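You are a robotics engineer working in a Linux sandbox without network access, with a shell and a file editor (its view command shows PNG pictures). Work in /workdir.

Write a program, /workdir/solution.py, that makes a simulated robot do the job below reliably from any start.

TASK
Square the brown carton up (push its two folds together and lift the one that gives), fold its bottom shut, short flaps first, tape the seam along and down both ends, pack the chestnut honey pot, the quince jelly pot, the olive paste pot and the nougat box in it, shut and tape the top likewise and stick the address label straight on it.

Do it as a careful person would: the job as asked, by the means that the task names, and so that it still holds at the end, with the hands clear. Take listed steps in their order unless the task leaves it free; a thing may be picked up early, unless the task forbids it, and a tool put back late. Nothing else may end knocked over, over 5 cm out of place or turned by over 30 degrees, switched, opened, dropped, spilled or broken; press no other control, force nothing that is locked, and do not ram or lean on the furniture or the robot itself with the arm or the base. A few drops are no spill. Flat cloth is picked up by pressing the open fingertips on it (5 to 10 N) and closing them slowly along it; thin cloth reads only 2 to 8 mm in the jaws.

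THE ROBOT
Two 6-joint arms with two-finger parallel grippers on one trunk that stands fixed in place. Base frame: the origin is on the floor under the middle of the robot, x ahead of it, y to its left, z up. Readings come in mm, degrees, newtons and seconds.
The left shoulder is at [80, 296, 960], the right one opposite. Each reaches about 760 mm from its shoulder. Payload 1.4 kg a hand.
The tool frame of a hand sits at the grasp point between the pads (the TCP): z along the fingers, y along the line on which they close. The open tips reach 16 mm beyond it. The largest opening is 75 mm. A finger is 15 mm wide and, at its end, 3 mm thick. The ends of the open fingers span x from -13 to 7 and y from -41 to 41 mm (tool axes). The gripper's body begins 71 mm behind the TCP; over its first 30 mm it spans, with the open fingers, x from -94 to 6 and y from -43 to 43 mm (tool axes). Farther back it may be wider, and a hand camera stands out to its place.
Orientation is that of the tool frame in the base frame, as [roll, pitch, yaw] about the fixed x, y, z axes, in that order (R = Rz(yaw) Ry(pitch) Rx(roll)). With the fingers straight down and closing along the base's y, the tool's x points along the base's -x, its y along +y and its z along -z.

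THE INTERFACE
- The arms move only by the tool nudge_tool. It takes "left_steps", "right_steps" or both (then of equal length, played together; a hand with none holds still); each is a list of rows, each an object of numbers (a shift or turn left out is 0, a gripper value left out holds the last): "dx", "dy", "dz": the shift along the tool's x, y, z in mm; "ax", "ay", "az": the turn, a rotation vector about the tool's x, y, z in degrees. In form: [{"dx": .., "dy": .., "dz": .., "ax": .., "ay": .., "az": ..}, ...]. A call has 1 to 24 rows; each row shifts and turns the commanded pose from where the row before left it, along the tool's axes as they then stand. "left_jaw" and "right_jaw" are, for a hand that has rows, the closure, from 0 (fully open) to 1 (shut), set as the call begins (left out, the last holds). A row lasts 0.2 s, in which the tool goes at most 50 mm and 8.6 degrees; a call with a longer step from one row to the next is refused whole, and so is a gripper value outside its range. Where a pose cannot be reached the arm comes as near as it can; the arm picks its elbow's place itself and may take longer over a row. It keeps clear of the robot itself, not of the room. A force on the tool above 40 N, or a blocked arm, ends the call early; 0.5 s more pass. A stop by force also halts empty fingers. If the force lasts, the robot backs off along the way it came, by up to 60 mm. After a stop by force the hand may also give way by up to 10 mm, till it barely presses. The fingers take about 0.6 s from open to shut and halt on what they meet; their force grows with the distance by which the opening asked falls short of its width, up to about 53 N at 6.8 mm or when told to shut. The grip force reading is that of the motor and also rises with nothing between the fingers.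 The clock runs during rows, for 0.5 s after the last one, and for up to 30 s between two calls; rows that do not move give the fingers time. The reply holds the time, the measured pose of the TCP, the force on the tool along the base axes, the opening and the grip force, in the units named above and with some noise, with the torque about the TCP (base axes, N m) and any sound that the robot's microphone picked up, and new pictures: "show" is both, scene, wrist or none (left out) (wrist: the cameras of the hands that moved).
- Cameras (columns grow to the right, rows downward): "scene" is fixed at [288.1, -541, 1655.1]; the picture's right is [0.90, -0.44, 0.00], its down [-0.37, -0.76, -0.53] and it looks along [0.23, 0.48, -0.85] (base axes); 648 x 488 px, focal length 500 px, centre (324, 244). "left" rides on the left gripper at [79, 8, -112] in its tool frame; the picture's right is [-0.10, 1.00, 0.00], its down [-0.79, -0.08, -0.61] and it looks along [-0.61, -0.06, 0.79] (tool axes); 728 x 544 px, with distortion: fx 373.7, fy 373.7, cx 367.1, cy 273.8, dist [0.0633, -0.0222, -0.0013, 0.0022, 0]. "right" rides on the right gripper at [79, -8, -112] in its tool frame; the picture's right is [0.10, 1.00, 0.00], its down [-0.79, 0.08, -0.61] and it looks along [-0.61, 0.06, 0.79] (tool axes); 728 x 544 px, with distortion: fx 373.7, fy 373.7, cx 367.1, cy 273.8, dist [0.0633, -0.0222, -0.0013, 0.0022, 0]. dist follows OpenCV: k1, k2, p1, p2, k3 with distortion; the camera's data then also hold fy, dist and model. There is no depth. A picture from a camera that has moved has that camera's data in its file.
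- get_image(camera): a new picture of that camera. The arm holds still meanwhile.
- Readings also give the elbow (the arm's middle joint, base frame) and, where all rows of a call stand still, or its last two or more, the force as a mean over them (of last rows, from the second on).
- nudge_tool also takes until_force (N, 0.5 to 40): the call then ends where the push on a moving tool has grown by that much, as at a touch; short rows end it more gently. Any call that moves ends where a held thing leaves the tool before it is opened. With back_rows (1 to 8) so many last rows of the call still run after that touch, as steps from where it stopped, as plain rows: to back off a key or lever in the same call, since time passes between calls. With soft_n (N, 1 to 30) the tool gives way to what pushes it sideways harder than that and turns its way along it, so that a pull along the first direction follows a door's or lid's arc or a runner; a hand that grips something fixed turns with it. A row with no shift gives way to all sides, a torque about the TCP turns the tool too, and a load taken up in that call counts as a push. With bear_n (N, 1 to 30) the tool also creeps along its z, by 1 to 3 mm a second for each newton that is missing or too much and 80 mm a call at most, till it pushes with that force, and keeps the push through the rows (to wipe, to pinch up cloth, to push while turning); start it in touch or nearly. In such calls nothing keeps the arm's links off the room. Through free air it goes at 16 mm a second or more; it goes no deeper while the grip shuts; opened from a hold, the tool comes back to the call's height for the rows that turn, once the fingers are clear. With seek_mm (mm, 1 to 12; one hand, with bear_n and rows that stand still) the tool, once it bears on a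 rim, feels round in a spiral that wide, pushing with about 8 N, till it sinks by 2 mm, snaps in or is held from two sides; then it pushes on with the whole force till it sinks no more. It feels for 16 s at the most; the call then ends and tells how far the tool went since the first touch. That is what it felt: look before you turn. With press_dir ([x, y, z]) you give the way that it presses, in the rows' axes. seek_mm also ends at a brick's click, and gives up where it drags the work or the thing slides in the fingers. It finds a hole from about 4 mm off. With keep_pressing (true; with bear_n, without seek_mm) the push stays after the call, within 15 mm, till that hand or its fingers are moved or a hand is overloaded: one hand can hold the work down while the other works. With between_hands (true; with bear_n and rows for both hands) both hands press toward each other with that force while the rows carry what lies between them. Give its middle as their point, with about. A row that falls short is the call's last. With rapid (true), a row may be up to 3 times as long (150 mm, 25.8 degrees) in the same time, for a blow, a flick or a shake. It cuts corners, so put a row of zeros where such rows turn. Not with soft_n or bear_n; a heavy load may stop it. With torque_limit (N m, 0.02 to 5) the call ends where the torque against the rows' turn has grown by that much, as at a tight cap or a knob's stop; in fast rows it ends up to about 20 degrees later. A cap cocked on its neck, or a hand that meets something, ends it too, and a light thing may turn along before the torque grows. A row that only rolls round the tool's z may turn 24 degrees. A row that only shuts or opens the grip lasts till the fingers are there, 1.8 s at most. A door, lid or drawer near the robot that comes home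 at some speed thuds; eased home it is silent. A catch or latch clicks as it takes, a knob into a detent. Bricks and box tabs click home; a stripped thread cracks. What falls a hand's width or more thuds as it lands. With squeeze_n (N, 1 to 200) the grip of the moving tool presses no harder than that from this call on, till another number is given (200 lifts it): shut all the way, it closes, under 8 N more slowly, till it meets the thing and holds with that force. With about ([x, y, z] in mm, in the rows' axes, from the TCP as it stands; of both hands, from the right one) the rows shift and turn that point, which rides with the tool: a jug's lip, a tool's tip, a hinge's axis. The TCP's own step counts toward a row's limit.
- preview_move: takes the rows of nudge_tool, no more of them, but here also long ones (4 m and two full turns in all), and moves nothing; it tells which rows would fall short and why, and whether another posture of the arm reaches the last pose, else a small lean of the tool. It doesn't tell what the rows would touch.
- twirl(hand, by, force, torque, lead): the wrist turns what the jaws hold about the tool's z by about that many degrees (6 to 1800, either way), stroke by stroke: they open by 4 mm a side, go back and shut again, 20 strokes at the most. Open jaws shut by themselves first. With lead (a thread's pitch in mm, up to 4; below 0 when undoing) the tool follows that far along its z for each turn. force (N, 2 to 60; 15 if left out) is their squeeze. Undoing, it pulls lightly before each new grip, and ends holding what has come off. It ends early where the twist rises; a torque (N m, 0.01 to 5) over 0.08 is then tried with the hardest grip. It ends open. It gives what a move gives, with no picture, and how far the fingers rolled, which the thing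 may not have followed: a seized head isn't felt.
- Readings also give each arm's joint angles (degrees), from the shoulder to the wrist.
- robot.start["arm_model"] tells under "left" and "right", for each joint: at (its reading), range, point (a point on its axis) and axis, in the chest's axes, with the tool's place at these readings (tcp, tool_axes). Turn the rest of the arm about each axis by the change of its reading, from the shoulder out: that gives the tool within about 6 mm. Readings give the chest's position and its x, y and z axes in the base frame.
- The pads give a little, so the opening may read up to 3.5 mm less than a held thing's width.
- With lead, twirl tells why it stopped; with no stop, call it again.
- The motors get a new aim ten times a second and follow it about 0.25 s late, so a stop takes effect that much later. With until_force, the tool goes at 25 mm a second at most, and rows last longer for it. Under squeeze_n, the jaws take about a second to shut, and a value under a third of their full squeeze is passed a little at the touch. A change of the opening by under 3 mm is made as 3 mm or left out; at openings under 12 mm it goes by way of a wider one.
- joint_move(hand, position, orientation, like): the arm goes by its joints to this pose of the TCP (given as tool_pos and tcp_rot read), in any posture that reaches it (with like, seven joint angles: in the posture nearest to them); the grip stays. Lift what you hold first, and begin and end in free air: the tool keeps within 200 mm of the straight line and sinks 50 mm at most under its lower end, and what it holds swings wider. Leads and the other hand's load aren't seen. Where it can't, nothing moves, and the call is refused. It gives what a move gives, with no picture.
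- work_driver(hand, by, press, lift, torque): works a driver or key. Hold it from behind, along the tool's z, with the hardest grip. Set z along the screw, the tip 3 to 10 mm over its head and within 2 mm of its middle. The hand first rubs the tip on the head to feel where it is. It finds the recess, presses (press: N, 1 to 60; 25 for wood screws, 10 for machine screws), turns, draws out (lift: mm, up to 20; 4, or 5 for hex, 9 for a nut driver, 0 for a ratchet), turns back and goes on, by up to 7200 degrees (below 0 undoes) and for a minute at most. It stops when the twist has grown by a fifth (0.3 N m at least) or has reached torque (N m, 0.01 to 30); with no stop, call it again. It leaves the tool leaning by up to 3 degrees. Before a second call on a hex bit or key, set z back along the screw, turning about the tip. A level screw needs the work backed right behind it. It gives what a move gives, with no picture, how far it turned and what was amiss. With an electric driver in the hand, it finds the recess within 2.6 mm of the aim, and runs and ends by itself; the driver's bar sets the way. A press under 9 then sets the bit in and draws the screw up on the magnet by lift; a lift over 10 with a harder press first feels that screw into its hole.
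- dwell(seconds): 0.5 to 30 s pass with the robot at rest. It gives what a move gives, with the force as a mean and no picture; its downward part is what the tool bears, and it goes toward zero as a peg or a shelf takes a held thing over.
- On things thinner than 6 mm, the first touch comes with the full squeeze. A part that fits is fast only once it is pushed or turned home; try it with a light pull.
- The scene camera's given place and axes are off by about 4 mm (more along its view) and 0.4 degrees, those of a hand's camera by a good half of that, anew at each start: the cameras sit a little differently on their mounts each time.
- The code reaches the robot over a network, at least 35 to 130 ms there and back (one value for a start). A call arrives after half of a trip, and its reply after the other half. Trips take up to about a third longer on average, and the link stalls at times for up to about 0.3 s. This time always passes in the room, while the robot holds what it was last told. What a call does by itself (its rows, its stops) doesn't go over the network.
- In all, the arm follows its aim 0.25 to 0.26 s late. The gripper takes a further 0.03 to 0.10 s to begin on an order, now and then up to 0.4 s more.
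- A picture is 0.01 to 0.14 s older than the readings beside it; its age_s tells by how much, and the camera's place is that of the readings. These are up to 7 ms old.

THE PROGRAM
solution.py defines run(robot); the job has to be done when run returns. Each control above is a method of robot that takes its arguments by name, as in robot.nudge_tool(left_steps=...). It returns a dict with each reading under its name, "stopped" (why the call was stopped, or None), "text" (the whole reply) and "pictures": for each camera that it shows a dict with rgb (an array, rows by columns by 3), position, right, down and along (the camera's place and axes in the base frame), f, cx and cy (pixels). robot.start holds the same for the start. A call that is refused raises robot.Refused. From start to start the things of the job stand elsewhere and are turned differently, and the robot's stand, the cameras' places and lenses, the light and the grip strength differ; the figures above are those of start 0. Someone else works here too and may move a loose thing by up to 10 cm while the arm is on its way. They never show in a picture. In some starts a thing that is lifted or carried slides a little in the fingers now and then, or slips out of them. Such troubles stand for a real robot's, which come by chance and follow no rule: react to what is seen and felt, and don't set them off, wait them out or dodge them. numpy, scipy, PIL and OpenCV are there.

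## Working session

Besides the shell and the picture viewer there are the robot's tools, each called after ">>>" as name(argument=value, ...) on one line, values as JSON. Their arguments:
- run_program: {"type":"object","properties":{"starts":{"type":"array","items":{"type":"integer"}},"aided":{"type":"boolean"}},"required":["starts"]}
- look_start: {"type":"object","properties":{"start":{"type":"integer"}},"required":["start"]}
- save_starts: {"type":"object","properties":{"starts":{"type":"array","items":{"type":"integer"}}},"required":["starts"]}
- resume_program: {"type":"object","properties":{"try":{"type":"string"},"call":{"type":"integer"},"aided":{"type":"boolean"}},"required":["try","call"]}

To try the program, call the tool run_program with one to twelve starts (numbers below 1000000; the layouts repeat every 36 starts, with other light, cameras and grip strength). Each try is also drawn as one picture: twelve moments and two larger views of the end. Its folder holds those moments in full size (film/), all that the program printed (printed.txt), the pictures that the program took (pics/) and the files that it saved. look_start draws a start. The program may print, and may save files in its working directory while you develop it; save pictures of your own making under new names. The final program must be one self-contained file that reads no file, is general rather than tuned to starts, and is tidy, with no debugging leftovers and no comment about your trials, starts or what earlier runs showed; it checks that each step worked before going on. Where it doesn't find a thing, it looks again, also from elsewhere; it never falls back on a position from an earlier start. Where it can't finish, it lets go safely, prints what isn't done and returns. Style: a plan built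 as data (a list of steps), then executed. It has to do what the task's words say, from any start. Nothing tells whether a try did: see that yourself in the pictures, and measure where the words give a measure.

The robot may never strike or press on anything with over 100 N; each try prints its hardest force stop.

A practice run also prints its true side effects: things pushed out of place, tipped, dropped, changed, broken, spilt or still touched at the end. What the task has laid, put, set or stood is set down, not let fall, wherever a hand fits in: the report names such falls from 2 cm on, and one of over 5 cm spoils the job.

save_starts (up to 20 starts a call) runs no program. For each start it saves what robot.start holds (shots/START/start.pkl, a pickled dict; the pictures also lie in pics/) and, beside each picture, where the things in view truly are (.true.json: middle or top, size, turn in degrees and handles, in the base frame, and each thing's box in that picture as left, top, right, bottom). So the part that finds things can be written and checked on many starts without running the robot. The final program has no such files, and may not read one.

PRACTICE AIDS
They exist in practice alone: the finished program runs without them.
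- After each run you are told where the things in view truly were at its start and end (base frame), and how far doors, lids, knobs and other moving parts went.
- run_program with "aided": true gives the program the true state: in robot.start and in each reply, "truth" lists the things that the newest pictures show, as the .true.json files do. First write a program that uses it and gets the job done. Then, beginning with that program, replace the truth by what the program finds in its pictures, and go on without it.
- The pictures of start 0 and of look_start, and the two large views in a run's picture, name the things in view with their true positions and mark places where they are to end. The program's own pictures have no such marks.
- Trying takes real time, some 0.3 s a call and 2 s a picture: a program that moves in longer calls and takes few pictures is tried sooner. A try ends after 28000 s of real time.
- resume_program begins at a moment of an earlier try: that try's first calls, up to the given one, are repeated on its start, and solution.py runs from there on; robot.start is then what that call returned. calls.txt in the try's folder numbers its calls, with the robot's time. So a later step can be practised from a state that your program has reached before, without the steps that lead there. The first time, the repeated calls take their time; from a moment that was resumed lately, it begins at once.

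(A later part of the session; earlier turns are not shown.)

```bash
cd /workdir && cat src/c_rig.py
```

```text
# ---------------------------------------------------------------- the robot

ARM_SPREAD = vec(.7, .7, .7, 2, 2, 2.5, 8, 5, 4, .3, .3, 2.5, 2, 3.5, .25, .25, .25)
SCENE_SPREAD = vec(3, 3, 4, .3, .3, .3)
MAY_TOUCH = np.repeat([24, 24, 14, 8, 3, 3, 0, 0, 0, 0], 2)


class Arm:
    """What is known of one arm. Its errors: joint zeros, shift and tilt of its base, shift and turn of its camera."""

    def __init__(self, hand, start):
        self.hand, self.load = hand, np.zeros((0, 4))
        self.note(start)
        self.aim = self.read
        self.given_mount = inverse(self.read) @ camera_frame(start['pictures'][hand])
        self.calibrate(np.zeros(len(ARM_SPREAD)))

    def unpack(self, errors):
        shoulder = shoulder_axis(self.hand)
        base = pose(shoulder + errors[6:9], turn([errors[9], errors[10] - 0.85, 0])) @ pose(-shoulder)
        return errors[:6], base, nudged(self.given_mount, errors[11:])

    def calibrate(self, errors):
        self.errors = errors
        self.offset, self.base, self.mount = self.unpack(errors)

    def note(self, reply):
        rotation = Rotation.from_euler('xyz', reply[self.hand + '_tcp_rot'], degrees=True).as_matrix()
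        self.read = pose(reply[self.hand + '_tool_pos'], rotation)
        self.width, self.force = reply[self.hand + '_width'], np.array(reply[self.hand + '_wrist_force'])

    def angles(self, read):
        """True joint angles at a tool frame as the robot reads it."""
        q = solve(self.hand, read)[0] + self.offset
        return q + sag(q)

    def reading(self, q):
        return forward(self.hand, q - sag(q - sag(q)) - self.offset)

    def forward(self, q):
        return self.base @ forward(self.hand, q)

    def camera(self, q_read, errors):
        offset, base, mount = self.unpack(errors)
        return base @ forward(self.hand, q_read + offset + sag(q_read + offset)) @ mount

    @property
    def q(self):
        return self.angles(self.read)

    @property
    def q_goal(self):
        return self.angles(self.aim)

    @property
    def tool(self):
        return self.forward(self.q)

    @property
    def goal(self):
        return self.forward(self.q_goal)

    @property
    def lag(self):
        return self.goal[:3, 3] - self.tool[:3, 3]

    def balls(self, q=None, width=None):
        riding = [body_balls(self.hand), self.load, finger_balls(self.width if width is None else width)]
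        middles, radii = arm_balls(self.hand, self.q if q is None else q, np.vstack(riding))
        return place(self.base, middles), radii

    def reach(self, frames):
        """True joint angles for tool frames, and the room that the joints have left."""
        q, room = solve(self.hand, inverse(self.base) @ frames)
        return q, np.minimum(room, np.minimum(q - self.offset - LIMITS[:, 0], LIMITS[:, 1] - q + self.offset).min(-1))


def row_between(a, b):
    step = inverse(a) @ b
    numbers = np.r_[step[:3, 3], turn_of(step[:3, :3])]
    return {key: round(float(n), 4) for key, n in zip(('dx', 'dy', 'dz', 'ax', 'ay', 'az'), numbers)}


class Rig:
    """Moves the arms, takes pictures and keeps the blocks that stand for the things around."""

    def __init__(self, robot):
        self.robot, self.random = robot, np.random.default_rng(0)
        self.arms = {hand: Arm(hand, robot.start) for hand in HANDS}
        self.casts = {name: colour_cast(picture['rgb']) for name, picture in robot.start['pictures'].items()}
        self.scene_error = np.zeros(6)
        self.things = {}

    def __getitem__(self, hand):
        return self.arms[hand]

    # ---- seeing

    def picture(self, camera):
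        view = View(camera, self.robot.get_image(camera=camera)['pictures'][camera], self.casts[camera])
        if camera in HANDS:
            arm = self[camera]
            view.q = solve(camera, view.read @ inverse(arm.given_mount))[0]
            view.hidden |= view.outline(own_hand_parts(arm.width), arm.mount, grow=8)
        view.frame = self.camera_pose(view)
        for hand in HANDS:
            if hand != camera:
                view.hide_balls(*self[hand].balls())
        view.hidden |= view.outline([box.corners() for box in TRUNK[:1]], grow=2) * (view.frame[0, 3] < 400)
        return view

    def camera_pose(self, view, errors=None):
        """A camera's true frame, given the errors of the left arm, the right arm and the scene camera."""
        errors = np.r_[self[LEFT].errors, self[RIGHT].errors, self.scene_error] if errors is None else errors
        if view.q is None:
            return nudged(view.read, errors[-6:])
        return self[view.camera].camera(view.q, errors[:-6].reshape(2, -1)[HANDS.index(view.camera)])

    # ---- keeping clear

    def clearance(self, hand, q, skip=(), width=None, work=None, other=None):
        """Least distance from an arm at q (..., 6) to the things, the table, the trunk and the other arm.

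        work: blocks that the fingertips may touch; then they may touch the table too.
        """
        middles, radii = self[hand].balls(q, width)
        gap = middles[..., 2] - TABLE
        if work is not None:
            for box in work:
                gap = np.minimum(gap, box.distance(middles))
            gap[..., -len(MAY_TOUCH):] += MAY_TOUCH
        for name, boxes in [('trunk', TRUNK), *self.things.items()]:
            if name not in skip:
                for box in boxes:
                    gap = np.minimum(gap, box.distance(middles))
        if 'other' not in skip:
            theirs, their_radii = self[LEFT if hand == RIGHT else RIGHT].balls(other)
            square = ((middles ** 2).sum(-1)[..., None] + (theirs ** 2).sum(-1)[..., None, :]
                      - 2 * middles @ np.swapaxes(theirs, -1, -2))
            gap = np.minimum(gap, (np.sqrt(np.maximum(square, 0)) - their_radii).min(-1) - 8)
        own = norm(middles[..., 10:, None, :] - middles[..., None, :3, :]) - radii[:3]
        base = norm(middles[..., 10:, :] - shoulder_axis(hand) + 20 * Z) - 70
        gap[..., 10:] = np.minimum(gap[..., 10:], np.minimum(own.min(-1), base))
        load = slice(-len(MAY_TOUCH) - len(self[hand].load), -len(MAY_TOUCH))
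        forearm = norm(middles[..., load, None, :] - middles[..., None, 3:10, :]) - radii[3:10]
        gap[..., load] = np.minimum(gap[..., load], forearm.min(-1))
        return (gap - radii).min(-1)

    def choose(self, hand, ways, cost, skip=(), width=None, work=None, margin=15.0, other=None):
        """Of many ways (n, k, 4, 4) to do a thing, the cheapest that the hand can follow in the clear: its index."""
        q, room = self[hand].reach(ways)
        room = room.min(1)
        cost = cost + 3 * np.maximum(14 - room, 0) + 0.5 * np.maximum(np.abs(q[..., 4] - 90).max(1) - 50, 0)
        order = np.argsort(cost)
        order = order[(room[order] > 3) & (np.abs(np.diff(q[order], axis=1)).max((1, 2), initial=0) < 100)][:1500]
        best, least = None, np.inf
        for part in np.array_split(order, len(order) // 30 + 1):
            if not len(part) or cost[part[0]] > least:
                break
            gap = self.clearance(hand, q[part], skip, width, work, other).min(1)
            total = np.where(gap < 0, np.inf, cost[part] + 3 * np.maximum(margin - gap, 0))
            if total.min() < least:
                best, least = part[total.argmin()], total.min()
                self.chosen = vec(room[best], gap[total.argmin()], least)
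        if best is None:
            raise Trouble(f'the {hand} hand has no room at {ways[0, 0, :3, 3].round()}')
        return best

    def joint_line(self, hand, a, b, step, twist):
        """Joint angles along the line from a (left out) to b, so close that each is one row's way."""
        frames = forward(hand, np.linspace(a, b, 9))
        shift = norm(np.diff(frames[:, :3, 3], axis=0)).max()
        angle = norm(turn_of(np.swapaxes(frames[:-1, :3, :3], 1, 2) @ frames[1:, :3, :3])).max()
        return np.linspace(a, b, max(1, int(np.ceil(8 * max(shift / step, angle / twist)))) + 1)[1:]

    def route(self, hand, goal, margin=22.0, skip=(), tries=250):
        """Joint angles of waypoints on a clear way to the goal; None if no way is found."""
        arm = self[hand]
        ends = np.array([arm.q_goal, goal])
        tight = np.minimum(self.clearance(hand, ends, skip) - 2, margin)

        def clear(a, b):
            line = self.joint_line(hand, a, b, 15, 5)
            away = np.abs(line[:, None] - ends).max(-1)
            need = np.minimum(margin, (tight + np.maximum(away - 2, 0) * 0.8).min(-1))
            return (self.clearance(hand, line, skip) >= need).all()

        def shortcut(points):
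            kept = [0]
            while kept[-1] < len(points) - 1:
                kept.append(next(k for k in range(len(points) - 1, kept[-1], -1)
                                 if k == kept[-1] + 1 or clear(points[kept[-1]], points[k])))
            return [points[k] for k in kept[1:]]
        if clear(*ends):
            return [goal]
        trees = [[[end]] for end in ends]
        for attempt in range(tries):
            side = attempt % 2
            branch = trees[side][self.random.integers(len(trees[side])) if attempt > 7 else 0]
            tool = arm.forward(branch[-1])
            back = self.random.uniform(20, 130) * unit(Z * self.random.uniform(0, 2) - tool[:3, 2]
                                                       + self.random.normal(0, 0.6, 3) * (attempt > 1))
            point, room = arm.reach(shifted(tool, back))
            if room < 2 or attempt % 6 > 3:
                point = branch[-1] + self.random.uniform(0, 0.5) * (HOME - branch[-1]) + self.random.normal(0, 9, 6)
                point = np.clip(point, LIMITS[:, 0] + 8, LIMITS[:, 1] - 8)
            if clear(branch[-1], point):
                trees[side].append(branch + [point])
                for far in sorted(trees[1 - side], key=lambda b: norm(b[-1] - point))[:3]:
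                    if clear(point, far[-1]):
                        halves = (trees[0][-1], far) if side == 0 else (far, trees[1][-1])
                        return shortcut(halves[0] + halves[1][::-1])
        return None

    # ---- moving

    def play(self, rows, jaws=None, hold=0, **options):
        """Runs the arms through true joint angles, a row each. Returns why they stopped, or None."""
        count = max(len(line) for line in rows.values()) + hold
        aims = {}
        for hand, line in rows.items():
            frames = [self[hand].aim] + [self[hand].reading(q) for q in line]
            aims[hand] = frames + frames[-1:] * (count + 1 - len(frames))
        for first in range(0, count, 24):
            arguments = dict(options)
            for hand, frames in aims.items():
                part = frames[first:first + 25]
                arguments[hand + '_steps'] = [row_between(a, b) for a, b in zip(part, part[1:])]
                if jaws and hand in jaws:
                    arguments[hand + '_jaw'] = float(np.clip(1 - jaws[hand] / 75, 0, 1))
            reply = self.robot.nudge_tool(**arguments)
            for arm in self.arms.values():
                arm.note(reply)
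            self.reply = reply
            for hand, frames in aims.items():
                self[hand].aim = self[hand].read if reply['stopped'] else frames[min(first + 24, count)]
            if reply['stopped']:
                return reply['stopped']
        return None

    def move(self, ways, step=20.0, twist=6.0, **options):
        """Moves hands in straight lines through tool frames, side by side; each hand has as many."""
        ways = {hand: [self[hand].goal] + list(np.reshape(way, (-1, 4, 4))) for hand, way in ways.items()}
        frames = {hand: [] for hand in ways}
        for k in range(1, len(next(iter(ways.values())))):
            count = max(len(between(way[k - 1], way[k], step, twist)) for way in ways.values())
            for hand, way in ways.items():
                change = change_between(way[k - 1], way[k])
                frames[hand] += [nudged(way[k - 1], change * n / count) for n in range(1, count + 1)]
        rows = {}
        for hand in ways:
            rows[hand], room = self[hand].reach(np.array(frames[hand]))
            if room.min() < 0:
                raise Trouble(f'the {hand} hand does not reach {frames[hand][room.argmin()][:3, 3].round()}')
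        return self.play(rows, **options)

    def shift(self, hand, by, **options):
        return self.move({hand: shifted(self[hand].goal, by)}, **options)

    def grip(self, hand, width, hold=3, **options):
        return self.play({hand: []}, jaws={hand: width}, hold=hold, **options)

    def travel(self, hand, target, step=36.0, twist=8.0, margin=22.0, skip=(), **options):
        """Takes a hand to a tool frame or to joint angles, around what is in the way."""
        arm = self[hand]
        goal, room = (target, 0) if np.ndim(target) == 1 else arm.reach(target)
        if room < 0:
            raise Trouble(f'the {hand} hand does not reach {target[:3, 3].round()}')
        for _ in range(3):
            points = self.route(hand, goal, margin, skip) or self.route(hand, goal, margin / 3, skip, 500)
            if points is None:
                raise Trouble(f'no clear way for the {hand} hand')
            points = [arm.q_goal] + points
            line = np.vstack([self.joint_line(hand, a, b, step, twist) for a, b in zip(points, points[1:])])
            if not self.play({hand: line}, **options):
                return
        raise Trouble(f'the {hand} hand is held up on its way')

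    def settle(self, targets, within=1.5, rounds=2):
        """Takes out what is left between where the hands are and where they should be."""
        for _ in range(rounds):
            errors = {hand: change_between(self[hand].tool, target) for hand, target in targets.items()}
            if all(norm(e[:3]) < within and norm(e[3:]) < within / 2 for e in errors.values()):
                break
            limit = vec(8, 8, 8, 2.5, 2.5, 2.5)
            self.move({hand: nudged(self[hand].goal, np.clip(0.8 * e, -limit, limit)) for hand, e in errors.items()})

    def touch(self, ways, farthest, step=2.5):
        """Moves hands on along directions, in steps, until they no longer follow. Tells which ones touched."""
        went, touched = {hand: [self[hand].tool[:3, 3] @ way] for hand, way in ways.items()}, []
        for _ in range(int(farthest / step) + 1):
            going = [hand for hand in ways if hand not in touched]
            if going and self.move({hand: shifted(self[hand].goal, ways[hand] * step) for hand in going}):
                return list(ways)
            for hand in going:
                went[hand].append(self[hand].tool[:3, 3] @ ways[hand])
                if len(went[hand]) > 2 and went[hand][-1] - went[hand][-3] < 0.7 * step and self[hand].lag @ ways[hand] > 5:
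                    touched.append(hand)
        return touched

    def look(self, hand, target, direction=-Z, distance=350.0, roll=None, pixel=(367, 150), margin=30.0, firm=1.0):
        """A picture of the target from a clear place, as near as can be to the given line of sight."""
        arm, count = self[hand], 2500
        sight = unit(unit(direction) + self.random.normal(0, 1, (count, 3)) * self.random.uniform(0, 0.5, (count, 1)))
        far = distance * self.random.uniform(0.8, 1.3, count)
        own_sight = arm.mount[:3, :3] @ vec((pixel[0] - 367) / 374, (pixel[1] - 274) / 374, 1)
        rotation = axes(sight, self.random.normal(0, 1, (count, 3))) @ axes(own_sight, X).T
        q, room = arm.reach(pose(target - sight * far[:, None] - rotation @ arm.mount[:3, 3], rotation))
        cost = firm * np.degrees(np.arccos(np.clip(sight @ unit(direction), -1, 1))) + 40 * np.abs(np.log(far / distance))
        cost += 0.04 * np.abs(q - arm.q).sum(1) if roll is None else 0.3 * np.abs(q[:, 5] - roll)
        order = [k for k in np.argsort(cost) if room[k] > 6 and 25 < q[k, 4] < 155][:150]
        free = [k for k, gap in zip(order, self.clearance(hand, q[order])) if gap > margin] if order else []
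        for k in free[:4]:
            if self.route(hand, q[k], tries=60) is not None:
                self.travel(hand, q[k], hold=2)
                return self.picture(hand)
        return None

    def tour(self, hand, target, count):
        """Pictures of the target from postures that differ as much as can be."""
        arm, views = self[hand], []
        q = self.random.uniform([-60, -30, 20, -70, 35, -110], [100, 90, 165, 80, 145, 110], (120000, 6))
        camera = arm.forward(q) @ arm.mount
        seen = np.einsum('nij,ni->nj', camera[:, :3, :3], target - camera[:, :3, 3])
        across, down = (seen[:, :2] / np.maximum(seen[:, 2:], 1)).T
        steep = camera[:, 2, 3] - target[2] > 0.6 * norm(seen)
        q = q[steep & (seen[:, 2] > 220) & (norm(seen) < 520) & (np.abs(across) < 0.3) & (np.abs(down + 0.27) < 0.15)]
        q = q[self.clearance(hand, q) > 28]
        picked = list(q[:1])
        while 0 < len(picked) < min(count, len(q)):
            picked.append(q[norm((q[:, None] - picked) * vec(1, 1.3, 1.3, 1, .8, .5)).min(1).argmax()])
        while picked:
            goal = picked.pop(int(norm(picked - arm.q).argmin()))
            if self.route(hand, goal, tries=60) is not None:
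                self.travel(hand, goal, hold=2)
                views.append(self.picture(hand))
        return views

    def park(self, hand, **options):
        self.travel(hand, HOME, **options)


HOME = vec(-25, -15, 110, 72, 90, 0)
```

```bash
cd /workdir && cat src/d_carton.py src/d_things.py
```

```text
# ---------------------------------------------------------------- the carton

LENGTH, WIDTH, CARD, FLAP = 220.0, 160.0, 3.5, 81.0
HINGE = (50.5, 47.0, 50.5, 47.0)
FRONT, LEFT_END, BACK, RIGHT_END = range(4)
BOTTOM, TOP = 0, 1
FLAT = 2.0


class Carton:
    """Own axes: x to its left end, y from front wall to back wall, z to its top, from the tube's middle.

    spot: x, y and yaw on the table. Lying on its front wall, its top points the way of the yaw, and from
    there it is tipped about its long axis: by 90 it stands on its head, by 270 upright. opened is the
    angle between front wall and left end. flaps[BOTTOM or TOP][wall] is 90 when shut.
    """

    def __init__(self, spot, opened=FLAT, tipped=0.0, flaps=np.zeros((2, 4)), lift=0.0):
        self.spot, self.opened, self.tipped, self.lift = np.array(spot, float), opened, tipped, lift
        self.flaps = np.array(flaps, float)
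        end = HINGE[FRONT] + (FLAP if sin(tipped) > 0 else CARD / 2)
        height = abs(cos(tipped)) * (CARD + sin(opened) * WIDTH / 2) + abs(sin(tipped)) * end
        self.frame = (flat_pose(*spot, TABLE + height + lift) @ pose(rotation=spin(1, tipped) @ axes(X, Y))
                      @ pose(-cos(opened) * WIDTH / 2 * X))
        self.ahead, self.left = spin(2, spot[2]).T[:2]

    def changed(self, **changes):
        return Carton(**{key: getattr(self, key) for key in ('spot', 'opened', 'tipped', 'flaps', 'lift')} | changes)

    def moved(self, move):
        return self.changed(spot=np.r_[place(move, np.r_[self.spot[:2], 0])[:2], self.spot[2] + yaw_of(move[:3, 0])])

    def placed(self, middle, wall, direction):
        """The carton with its middle at a place, and a wall facing a direction."""
        here = self.frame[:3, 3] * (1, 1, 0)
        return self.moved(flat_pose(*middle, yaw_of(direction) - yaw_of(self.outward(wall)), 0) @ pose(-here))

    def opened_to(self, angle, keep):
        """The carton at another angle, with one wall left where it is."""
        was, spot = self.boxes()[keep].frame, self.spot.copy()
        spot[2] += wrap(yaw_of(was[:3, 0]) - yaw_of(self.changed(opened=angle).boxes()[keep].frame[:3, 0]))
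        spot[:2] += (was - self.changed(opened=angle, spot=spot).boxes()[keep].frame)[:2, 3]
        return self.changed(opened=angle, spot=spot)

    def folded(self, end, angles):
        """The carton with the flaps of some walls at other angles."""
        flaps = self.flaps.copy()
        flaps[end, list(angles)] = list(angles.values())
        return self.changed(flaps=flaps)

    def on_flap(self, end, wall, out, along=0.0):
        """A point on a flap's outer face, so far out from its hinge and along it from the middle; and the normal."""
        frame, outer = self.flap(end, wall).frame, -1 if end == TOP else 1
        return place(frame, [along, outer * CARD / 2, out - FLAP / 2]), outer * frame[:3, 1]

    def outward(self, wall):
        folds = self.folds()
        return self.frame[:3, :3] @ unit(np.cross(folds[(wall + 1) % 4] - folds[wall], Z))

    def wall_toward(self, direction):
        return max(range(4), key=lambda wall: self.outward(wall) @ direction)

    def folds(self):
        side = vec(-cos(self.opened), sin(self.opened), 0) * WIDTH
        front = np.array([-X, X]) * LENGTH / 2
        return np.vstack([front, front[::-1] + side]) - side / 2

    def boxes(self):
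        """Four walls, four bottom flaps, four top flaps."""
        folds, walls, flaps = self.folds(), [], ([], [])
        for k in range(4):
            a, b = folds[k], folds[(k + 1) % 4]
            along = unit(b - a)
            out = np.cross(along, Z)
            middle = (a + b) / 2 + out * CARD / 2
            walls.append(Box(self.frame @ pose(middle, axes(Z, along)), (norm(b - a), CARD, 2 * HINGE[k])))
            for end, up in ((BOTTOM, -Z), (TOP, Z)):
                reach = up * cos(self.flaps[end, k]) - out * sin(self.flaps[end, k])
                frame = pose(middle + up * HINGE[k] + reach * FLAP / 2, axes(reach, along))
                flaps[end].append(Box(self.frame @ frame, (norm(b - a) - 6, CARD, FLAP)))
        return walls + flaps[BOTTOM] + flaps[TOP]

    def balls(self, frame):
        """Balls along the tube's edges and across its walls, in the axes of a frame."""
        folds = self.folds()
        ring = np.vstack([np.linspace(a, b, 4, endpoint=False) for a, b in zip(folds, np.roll(folds, -1, 0))])
        ends = HINGE[FRONT] - 6 + FLAP * cos(self.flaps.min(1))
        middles = np.vstack([ring + z * Z for z in np.linspace(-ends[BOTTOM], ends[TOP], 5)])
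        return np.c_[place(inverse(frame) @ self.frame, middles), np.full(len(middles), 14)]

    def rim(self):
        """Points a little inside the edges of walls and flaps."""
        return np.vstack([place(box.frame, [(x, 0, z) for x in (-1, 0, 1) for z in (-1, 1)] * (box.half - 4))
                          for box in self.boxes()])

    def flap(self, end, wall):
        return self.boxes()[4 + 4 * end + wall]

    def parts(self):
        return [box.corners() for box in self.boxes()]


def table_map(views, colour, z, cell=6.0):
    """A plan of the table: above 0 where the colour shows at height z, below 0 where bare table does."""
    xs, ys = np.arange(100, 900, cell), np.arange(-800, 550, cell)
    grid = np.stack([*np.meshgrid(xs, ys, indexing='ij'), np.full((len(xs), len(ys)), z)], -1)
    score = sum(view.sample(colour, grid) - view.sample('table', grid) for view in views)
    return grid, (score / np.maximum(sum(view.sees(grid).astype(int) for view in views), 1)).astype(np.float32)


def best_rectangle(grid, score, size, rim, yaws):
    """x, y, yaw and score of the rectangle that is fullest inside and emptiest around."""
    cell = grid[1, 0, 0] - grid[0, 0, 0]
    steps = np.arange(-(count := int((norm(size) / 2 + rim) / cell) + 1), count + 1) * cell
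    offsets, best = np.stack(np.meshgrid(steps, steps, indexing='ij'), -1), (0, 0, 0, -np.inf)
    for yaw in yaws:
        out = (np.abs(offsets @ spin(2, yaw)[:2, :2]) - np.asarray(size) / 2).max(-1)
        inside, around = out < 0, (out > 0) & (out < rim)
        fits = cv2.filter2D(score, -1, (inside / inside.sum() - 0.6 * around / around.sum()).astype(np.float32),
                            borderType=cv2.BORDER_CONSTANT)
        where = np.unravel_index(fits.argmax(), fits.shape)
        if fits[where] > best[3]:
            best = (*grid[where][:2], yaw, fits[where])
    return best


def flat_shape(values):
    return {'card': Carton(values).parts()}


def spot_flat_carton(views):
    """A first guess at where the flat carton lies; None if it does not show."""
    x, y, yaw, score = best_rectangle(*table_map(views, 'card', TABLE + 9), (262, 380), 30, range(-90, 90, 3))
    return vec(x - 80 * sin(yaw), y + 80 * cos(yaw), yaw) if score > 0.5 else None


def right_way_round(spot, views):
    """The flat carton's outline is the same both ways round; the slots between its flaps are not."""
    frame, darkness = flat_pose(*spot, TABLE + 11), []
    for slot in (-50, -110):
        points = place(frame, [[[s * x, slot + y, 0] for s in (-1, 1) for x in range(62, 124, 6)]
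                               for y in range(-16, 17, 2)])
        depth = 0.0
        for view in views:
            seen = view.sees(points).all(0)
            if seen.sum() > 3:
                level = view.at(view.colours[..., 2], view.project(points))[:, seen].mean(1)
                depth += (np.median(level) - level.min()) * seen.sum()
        darkness.append(depth)
    if darkness[0] >= darkness[1]:
        return spot
    return np.r_[place(frame, [0, -160, 0])[:2], wrap(spot[2] + 180)]


# ---------------------------------------------------------------- the tape gun

# Own axes: from the roller's middle, x from the handle to the roller, z up as it lies on the table.
ROLLER, GUN_HEIGHT = 12.0, 29.0
HANDLE = block((-294, -166), (22, 42), (-16, 16))


def drum(x, y, radius, levels, count=20):
    angles = np.arange(count) * 360 / count
    return np.array([(x + radius * cos(a), y + radius * sin(a), z) for a in angles for z in levels])


def gun_shape(frame):
    return {'tape': [place(frame, drum(-104.5, 59, 54, (-24, 24)))],
            'red': [place(frame, drum(-104.5, 59, 37, (24, 25))), HANDLE.moved(frame).corners()]}


def gun_boxes(frame):
    roll = [Box(frame @ flat_pose(-104.5, 59, yaw, 0), (104, 60, 58)) for yaw in (0, 60, 120)]
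    return roll + [HANDLE.moved(frame), block((-100, 12), (-12, 28), (-29, 25), frame),
                   block((-177, -100), (5, 45), (-29, -25), frame)]


def gun_balls(frame):
    balls = ([(x, y, z, 28) for x, y, z in drum(-104.5, 59, 28, [0], 6)] + [(x, 32, 0, 17) for x in range(-280, -160, 28)]
             + [(x, y, z, 14) for x, y in ((0, 0), (-22, 14), (-50, 12)) for z in (-14, 14)])
    return np.c_[place(frame, np.array(balls)[:, :3]), np.array(balls)[:, 3]]


def gun_grasp(lean, roll=180.0, along=-190.0):
    """The tool frame on the handle, in the gun's axes."""
    return pose((along, 32, 0), spin(1, -lean) @ DOWN @ spin(2, roll))


def gun_at(point, way, lean):
    """The gun with its roller at a point, set to roll along a level way, its handle leaning ahead from upright."""
    return pose(point, axes(np.cross(Z, way), -Z) @ spin(2, lean))


def spot_gun(views):
    """The frame of the gun that lies on the table; None if it does not show."""
    hub = pose((-104.5, 59, 0))
    frames = table_moves(vec(450, -300, TABLE), 450, 8)[0] @ flat_pose(450, -300, 0, TABLE + GUN_HEIGHT)
    score = match(views, [('red', drum(0, 0, 25, [25], 8), 0.5), ('tape', drum(0, 0, 46, [24], 12), 0.5)], frames)
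    frames = frames[score.argmax()] @ pose(rotation=spin(2, np.arange(0.0, 360, 3))) @ inverse(hub)
    turned_score = match(views, [('red', [(x, 32, 16) for x in range(-285, -170, 12)], 1)], frames)
    if min(score.max(), turned_score.max()) < 0.55:
        return None
    guess = frames[turned_score.argmax()]
    fit = Fit(lambda v: gun_shape(flat_pose(*v, guess[2, 3])), [*guess[:2, 3], yaw_of(guess[:3, 0])], (12, 12, 4), views, 16)
    return flat_pose(*fit.values, guess[2, 3]) if fit.quality > 0.4 else None
```

```bash
cd /workdir && cat src/a_geom.py
```

```text
"""Square up, shut, tape, pack and label a carton with two arms. Lengths in mm, angles in degrees."""
import cv2
import numpy as np
from scipy.ndimage import map_coordinates
from scipy.optimize import least_squares
from scipy.spatial.transform import Rotation

LEFT, RIGHT = 'left', 'right'
HANDS = (LEFT, RIGHT)
SIDE = {LEFT: -1.0, RIGHT: 1.0}
X, Y, Z = np.eye(3)
DOWN = np.diag([-1.0, 1.0, -1.0])
TABLE = 720.0


class Trouble(Exception):
    """A step could not be done."""


# ---------------------------------------------------------------- geometry

def vec(*values):
    return np.array(values, float)


def norm(v):
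    return np.linalg.norm(v, axis=-1)


def unit(v):
    return np.asarray(v, float) / norm(v)[..., None]


def sin(angle):
    return np.sin(np.radians(angle))


def cos(angle):
    return np.cos(np.radians(angle))


def atan2(y, x):
    return np.degrees(np.arctan2(y, x))


def wrap(angle, period=360.0):
    return (angle + period / 2) % period - period / 2


def turn(rotvec):
    return Rotation.from_rotvec(np.array(rotvec, float), degrees=True).as_matrix()


def turn_of(matrix):
    return Rotation.from_matrix(matrix).as_rotvec(degrees=True)


def spin(axis, angle):
    """Rotation(s) about the x, y or z axis (0, 1, 2)."""
    i, j = (axis + 1) % 3, (axis + 2) % 3
    matrix = np.zeros(np.shape(angle) + (3, 3))
    matrix[..., axis, axis] = 1
    matrix[..., i, i] = matrix[..., j, j] = cos(angle)
    matrix[..., j, i] = sin(angle)
    matrix[..., i, j] = -sin(angle)
    return matrix


def axes(z, x=None, y=None):
    """The rotation with this z axis, and its x (or y) axis as near as can be to the given one."""
    z = unit(z)
    y = unit(np.cross(z, x)) if y is None else unit(np.cross(z, np.cross(y, z)))
    return np.stack([np.cross(y, z), y, z], -1)


def pose(position=(0, 0, 0), rotation=np.eye(3)):
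    position = np.asarray(position, float)
    matrix = np.zeros(np.broadcast_shapes(position.shape[:-1], rotation.shape[:-2]) + (4, 4))
    matrix[..., :3, :3], matrix[..., :3, 3], matrix[..., 3, 3] = rotation, position, 1
    return matrix


def inverse(frame):
    return np.linalg.inv(frame)


def place(frame, points):
    """Points of a frame in the coordinates that the frame is given in."""
    return np.asarray(points, float) @ frame[:3, :3].T + frame[:3, 3]


def shifted(frame, by):
    return pose(by) @ frame


def turned(frame, rotvec, about):
    return pose(about) @ pose(rotation=turn(rotvec)) @ pose(-np.asarray(about, float)) @ frame


def flat_pose(x, y, yaw, z=TABLE):
    return pose((x, y, z), spin(2, yaw))


def yaw_of(direction):
    return atan2(direction[1], direction[0])


def nudged(frame, change):
    """A frame shifted by change[:3] and turned on the spot by change[3:]."""
    return pose(frame[:3, 3] + change[:3], turn(change[3:]) @ frame[:3, :3])


def change_between(a, b):
    return np.r_[b[:3, 3] - a[:3, 3], turn_of(b[:3, :3] @ a[:3, :3].T)]


def between(a, b, step=12.0, twist=4.0):
    """Poses along the straight way from a (left out) to b."""
    change = change_between(a, b)
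    count = max(1, int(np.ceil(max(norm(change[:3]) / step, norm(change[3:]) / twist) - 1e-6)))
    return [nudged(a, change * k / count) for k in range(1, count + 1)]


CORNERS = np.array([[a, b, c] for a in (-1, 1) for b in (-1, 1) for c in (-1, 1)], float)
EDGES = np.array([(i, j) for i in range(8) for j in range(i) if i ^ j in (1, 2, 4)])


class Box:
    """A block, given by the frame at its middle and its size."""

    def __init__(self, frame, size):
        self.frame, self.half = frame, np.asarray(size, float) / 2

    def moved(self, frame):
        return Box(frame @ self.frame, 2 * self.half)

    def corners(self):
        return place(self.frame, CORNERS * self.half)

    def balls(self, radius):
        """Balls (x, y, z, radius) on a grid that fills the block."""
        inner = np.maximum(self.half - 0.6 * radius, 0)
        grid = np.meshgrid(*[np.linspace(-h, h, int(np.ceil(h / radius / 1.1)) + 1) for h in inner])
        middles = place(self.frame, np.reshape(grid, (3, -1)).T)
        return np.c_[middles, np.full(len(middles), radius)]

    def distance(self, points):
        out = np.abs((points - self.frame[..., None, :3, 3]) @ self.frame[..., :3, :3]) - self.half
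        return norm(np.maximum(out, 0)) + np.minimum(out.max(-1), 0)


def in_turn(states):
    """Blocks that have a frame for each moment, from a list of blocks for each moment."""
    return [Box(np.array([box.frame for box in same]), 2 * same[0].half) for same in zip(*states)]


def block(x, y, z, frame=np.eye(4)):
    """The block that spans these ranges in a frame."""
    spans = np.array([x, y, z], float)
    return Box(frame @ pose(spans.mean(1)), np.abs(spans[:, 1] - spans[:, 0]))


# ---------------------------------------------------------------- the arms

LIMITS = np.array([[-148, 173], [-88, 118], [2, 175], [-88, 88], [2, 178], [-118, 118]], float)
UPPER_ARM, FOREARM, WRIST_DROP = 264.0, vec(245, 0, 60), 74.0
WRIST_TO_TOOL = vec(44, 0, 166.4)
TIP, TIP_HALF = vec(0, 0, 14), vec(7.5, 1.5, 2)
TRUNK = [block((-80, 160), (-432, 432), (818, 873)), block((-90, 0), (-45, 45), (0, 1700))]


def shoulder_axis(hand):
    return vec(60, -300 * SIDE[hand], 960)


def chain(hand, q):
    """Tool frame, and the places along the arm from the shoulder to the wrist's motor."""
    q, side = np.asarray(q, float), SIDE[hand]
    base = spin(2, side * q[..., 0])
    shoulder = shoulder_axis(hand) + base @ (20 * X)
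    elbow = shoulder + base @ spin(1, q[..., 1]) @ (UPPER_ARM * Z)
    forearm = base @ spin(1, q[..., 1] + q[..., 2] - 90)
    knee, joint = elbow + forearm @ (FOREARM * Z), elbow + forearm @ FOREARM
    wrist = base @ spin(1, q[..., 1] + q[..., 2] + q[..., 3] - 180)
    middle = joint - wrist @ (WRIST_DROP * Z)
    tool = wrist @ spin(0, side * (90 - q[..., 4])) @ DOWN @ spin(2, side * q[..., 5])
    motor = middle + wrist @ (58 * X)
    return pose(middle + tool @ WRIST_TO_TOOL, tool), (shoulder, elbow, knee, joint, middle, motor)


def forward(hand, q):
    return chain(hand, q)[0]


def solve(hand, frame):
    """Joint angles for tool frame(s), and the least room in degrees that a joint has left."""
    side, tool = SIDE[hand], frame[..., :3, :3]
    middle = frame[..., :3, 3] - tool @ WRIST_TO_TOOL - shoulder_axis(hand)
    heading = atan2(middle[..., 1], middle[..., 0])
    local = spin(2, -heading) @ tool
    lean = -np.degrees(np.arcsin(np.clip(local[..., 1, 2], -1, 1)))
    pitch = wrap(atan2(local[..., 0, 2], local[..., 2, 2]) - 135) + 135
    rest = DOWN @ spin(0, lean) @ spin(1, 180 - pitch) @ local
    ahead = norm(middle[..., :2]) - 20 - WRIST_DROP * sin(pitch)
    up = middle[..., 2] - WRIST_DROP * cos(pitch)
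    span, fore = np.hypot(ahead, up), norm(FOREARM)
    bend = (span ** 2 - UPPER_ARM ** 2 - fore ** 2) / (2 * UPPER_ARM * fore)
    elbow = np.degrees(np.arccos(np.clip(bend, -1, 1)))
    upper = atan2(ahead, up) - atan2(fore * sin(elbow), UPPER_ARM + fore * cos(elbow))
    elbow = elbow + atan2(FOREARM[2], FOREARM[0])
    q = np.stack([side * heading, upper, elbow, pitch - upper - elbow, 90 + side * lean,
                  side * atan2(rest[..., 1, 0], rest[..., 0, 0])], -1)
    room = np.minimum(q - LIMITS[:, 0], LIMITS[:, 1] - q).min(-1)
    return q, np.minimum(room, (0.975 - bend) * 200)


def sag(q):
    """How far play and give let the links hang below what the motors read."""
    forearm, wrist = q[..., 1] + q[..., 2] - 90, q[..., 1:4].sum(-1) - 180
    fourth = -sin(wrist) * (1.03 + 0.6 * sin(q[..., 4]))
    third = fourth + 5.04 * cos(forearm) + 1.5 * sin(forearm)
    torques = np.stack([0 * third, third + 8.29 * sin(q[..., 1]), third, fourth, 0.6 * cos(wrist) * cos(q[..., 4]),
                        0 * third], -1)
    return torques * vec(0, .04, .04, .15, .42, 0) + np.tanh(torques / vec(1, 1, 1, .3, .3, 1)) * vec(0, .27, .1, .18, .15, 0)


def by_tip(point, rotation, tip=TIP):
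    """The tool frame that has the fingertips, or another of its points, at this place."""
    return pose(point - (rotation @ np.asarray(tip, float)[..., None])[..., 0], rotation)


def touching(point, normal, rotation, width=0.0):
    """The tool frame whose fingertips just touch a face at this point; the normal points out of the face."""
    stand_off = np.abs((normal[..., None, :] @ rotation)[..., 0, :]) @ (TIP_HALF + width / 2 * Y)
    return by_tip(point + normal * stand_off[..., None], rotation)


def finger_balls(width):
    """Balls (x, y, z, radius) in the tool frame that cover the fingers."""
    shape = [(4, 1, 12, 4.5), (-4, 1, 12, 4.5), (-2, 2, 0, 8), (-7, 4, -15, 9), (-9, 7, -33, 12), (-27, 5, -33, 9),
             (-10, 12, -55, 14), (-35, 12, -54, 14), (-60, 12, -58, 12), (-81, 12, -63, 11)]
    return np.array([(x, s * (y + width / 2), z, r) for x, y, z, r in shape for s in (-1, 1)])


def body_balls(hand):
    y = -8 * SIDE[hand]
    return np.array([(x, side, -83, 13) for x in (-82, -57, -31, -6) for side in (-32, 0, 32)]
                    + [(-44, 0, z, 30) for z in (-112, -138, -166)] + [(-80, 0, -105, 16), (88, y, -121, 17)]
                    + [(x, y, -126, 8) for x in (0, 18, 36, 54, 70)])


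def arm_balls(hand, q, on_tool):
    """Middles (..., n, 3) and radii of balls over the arm's links and over what rides on the tool."""
    tool, (shoulder, elbow, knee, joint, middle, motor) = chain(hand, q)
    links = ([shoulder + (elbow - shoulder) * k for k in (0.5, 0.75, 1)]
             + [knee + (joint - knee) * k for k in (0.15, 0.4, 0.6, 0.8, 1)] + [(joint + middle) / 2, motor])
    riding = on_tool[:, :3] @ np.swapaxes(tool[..., :3, :3], -1, -2) + tool[..., None, :3, 3]
    radii = np.r_[[38, 38, 48, 44, 36, 36, 36, 40, 34, 33], on_tool[:, 3]]
    return np.concatenate([np.stack(links, -2), riding], -2), radii
```

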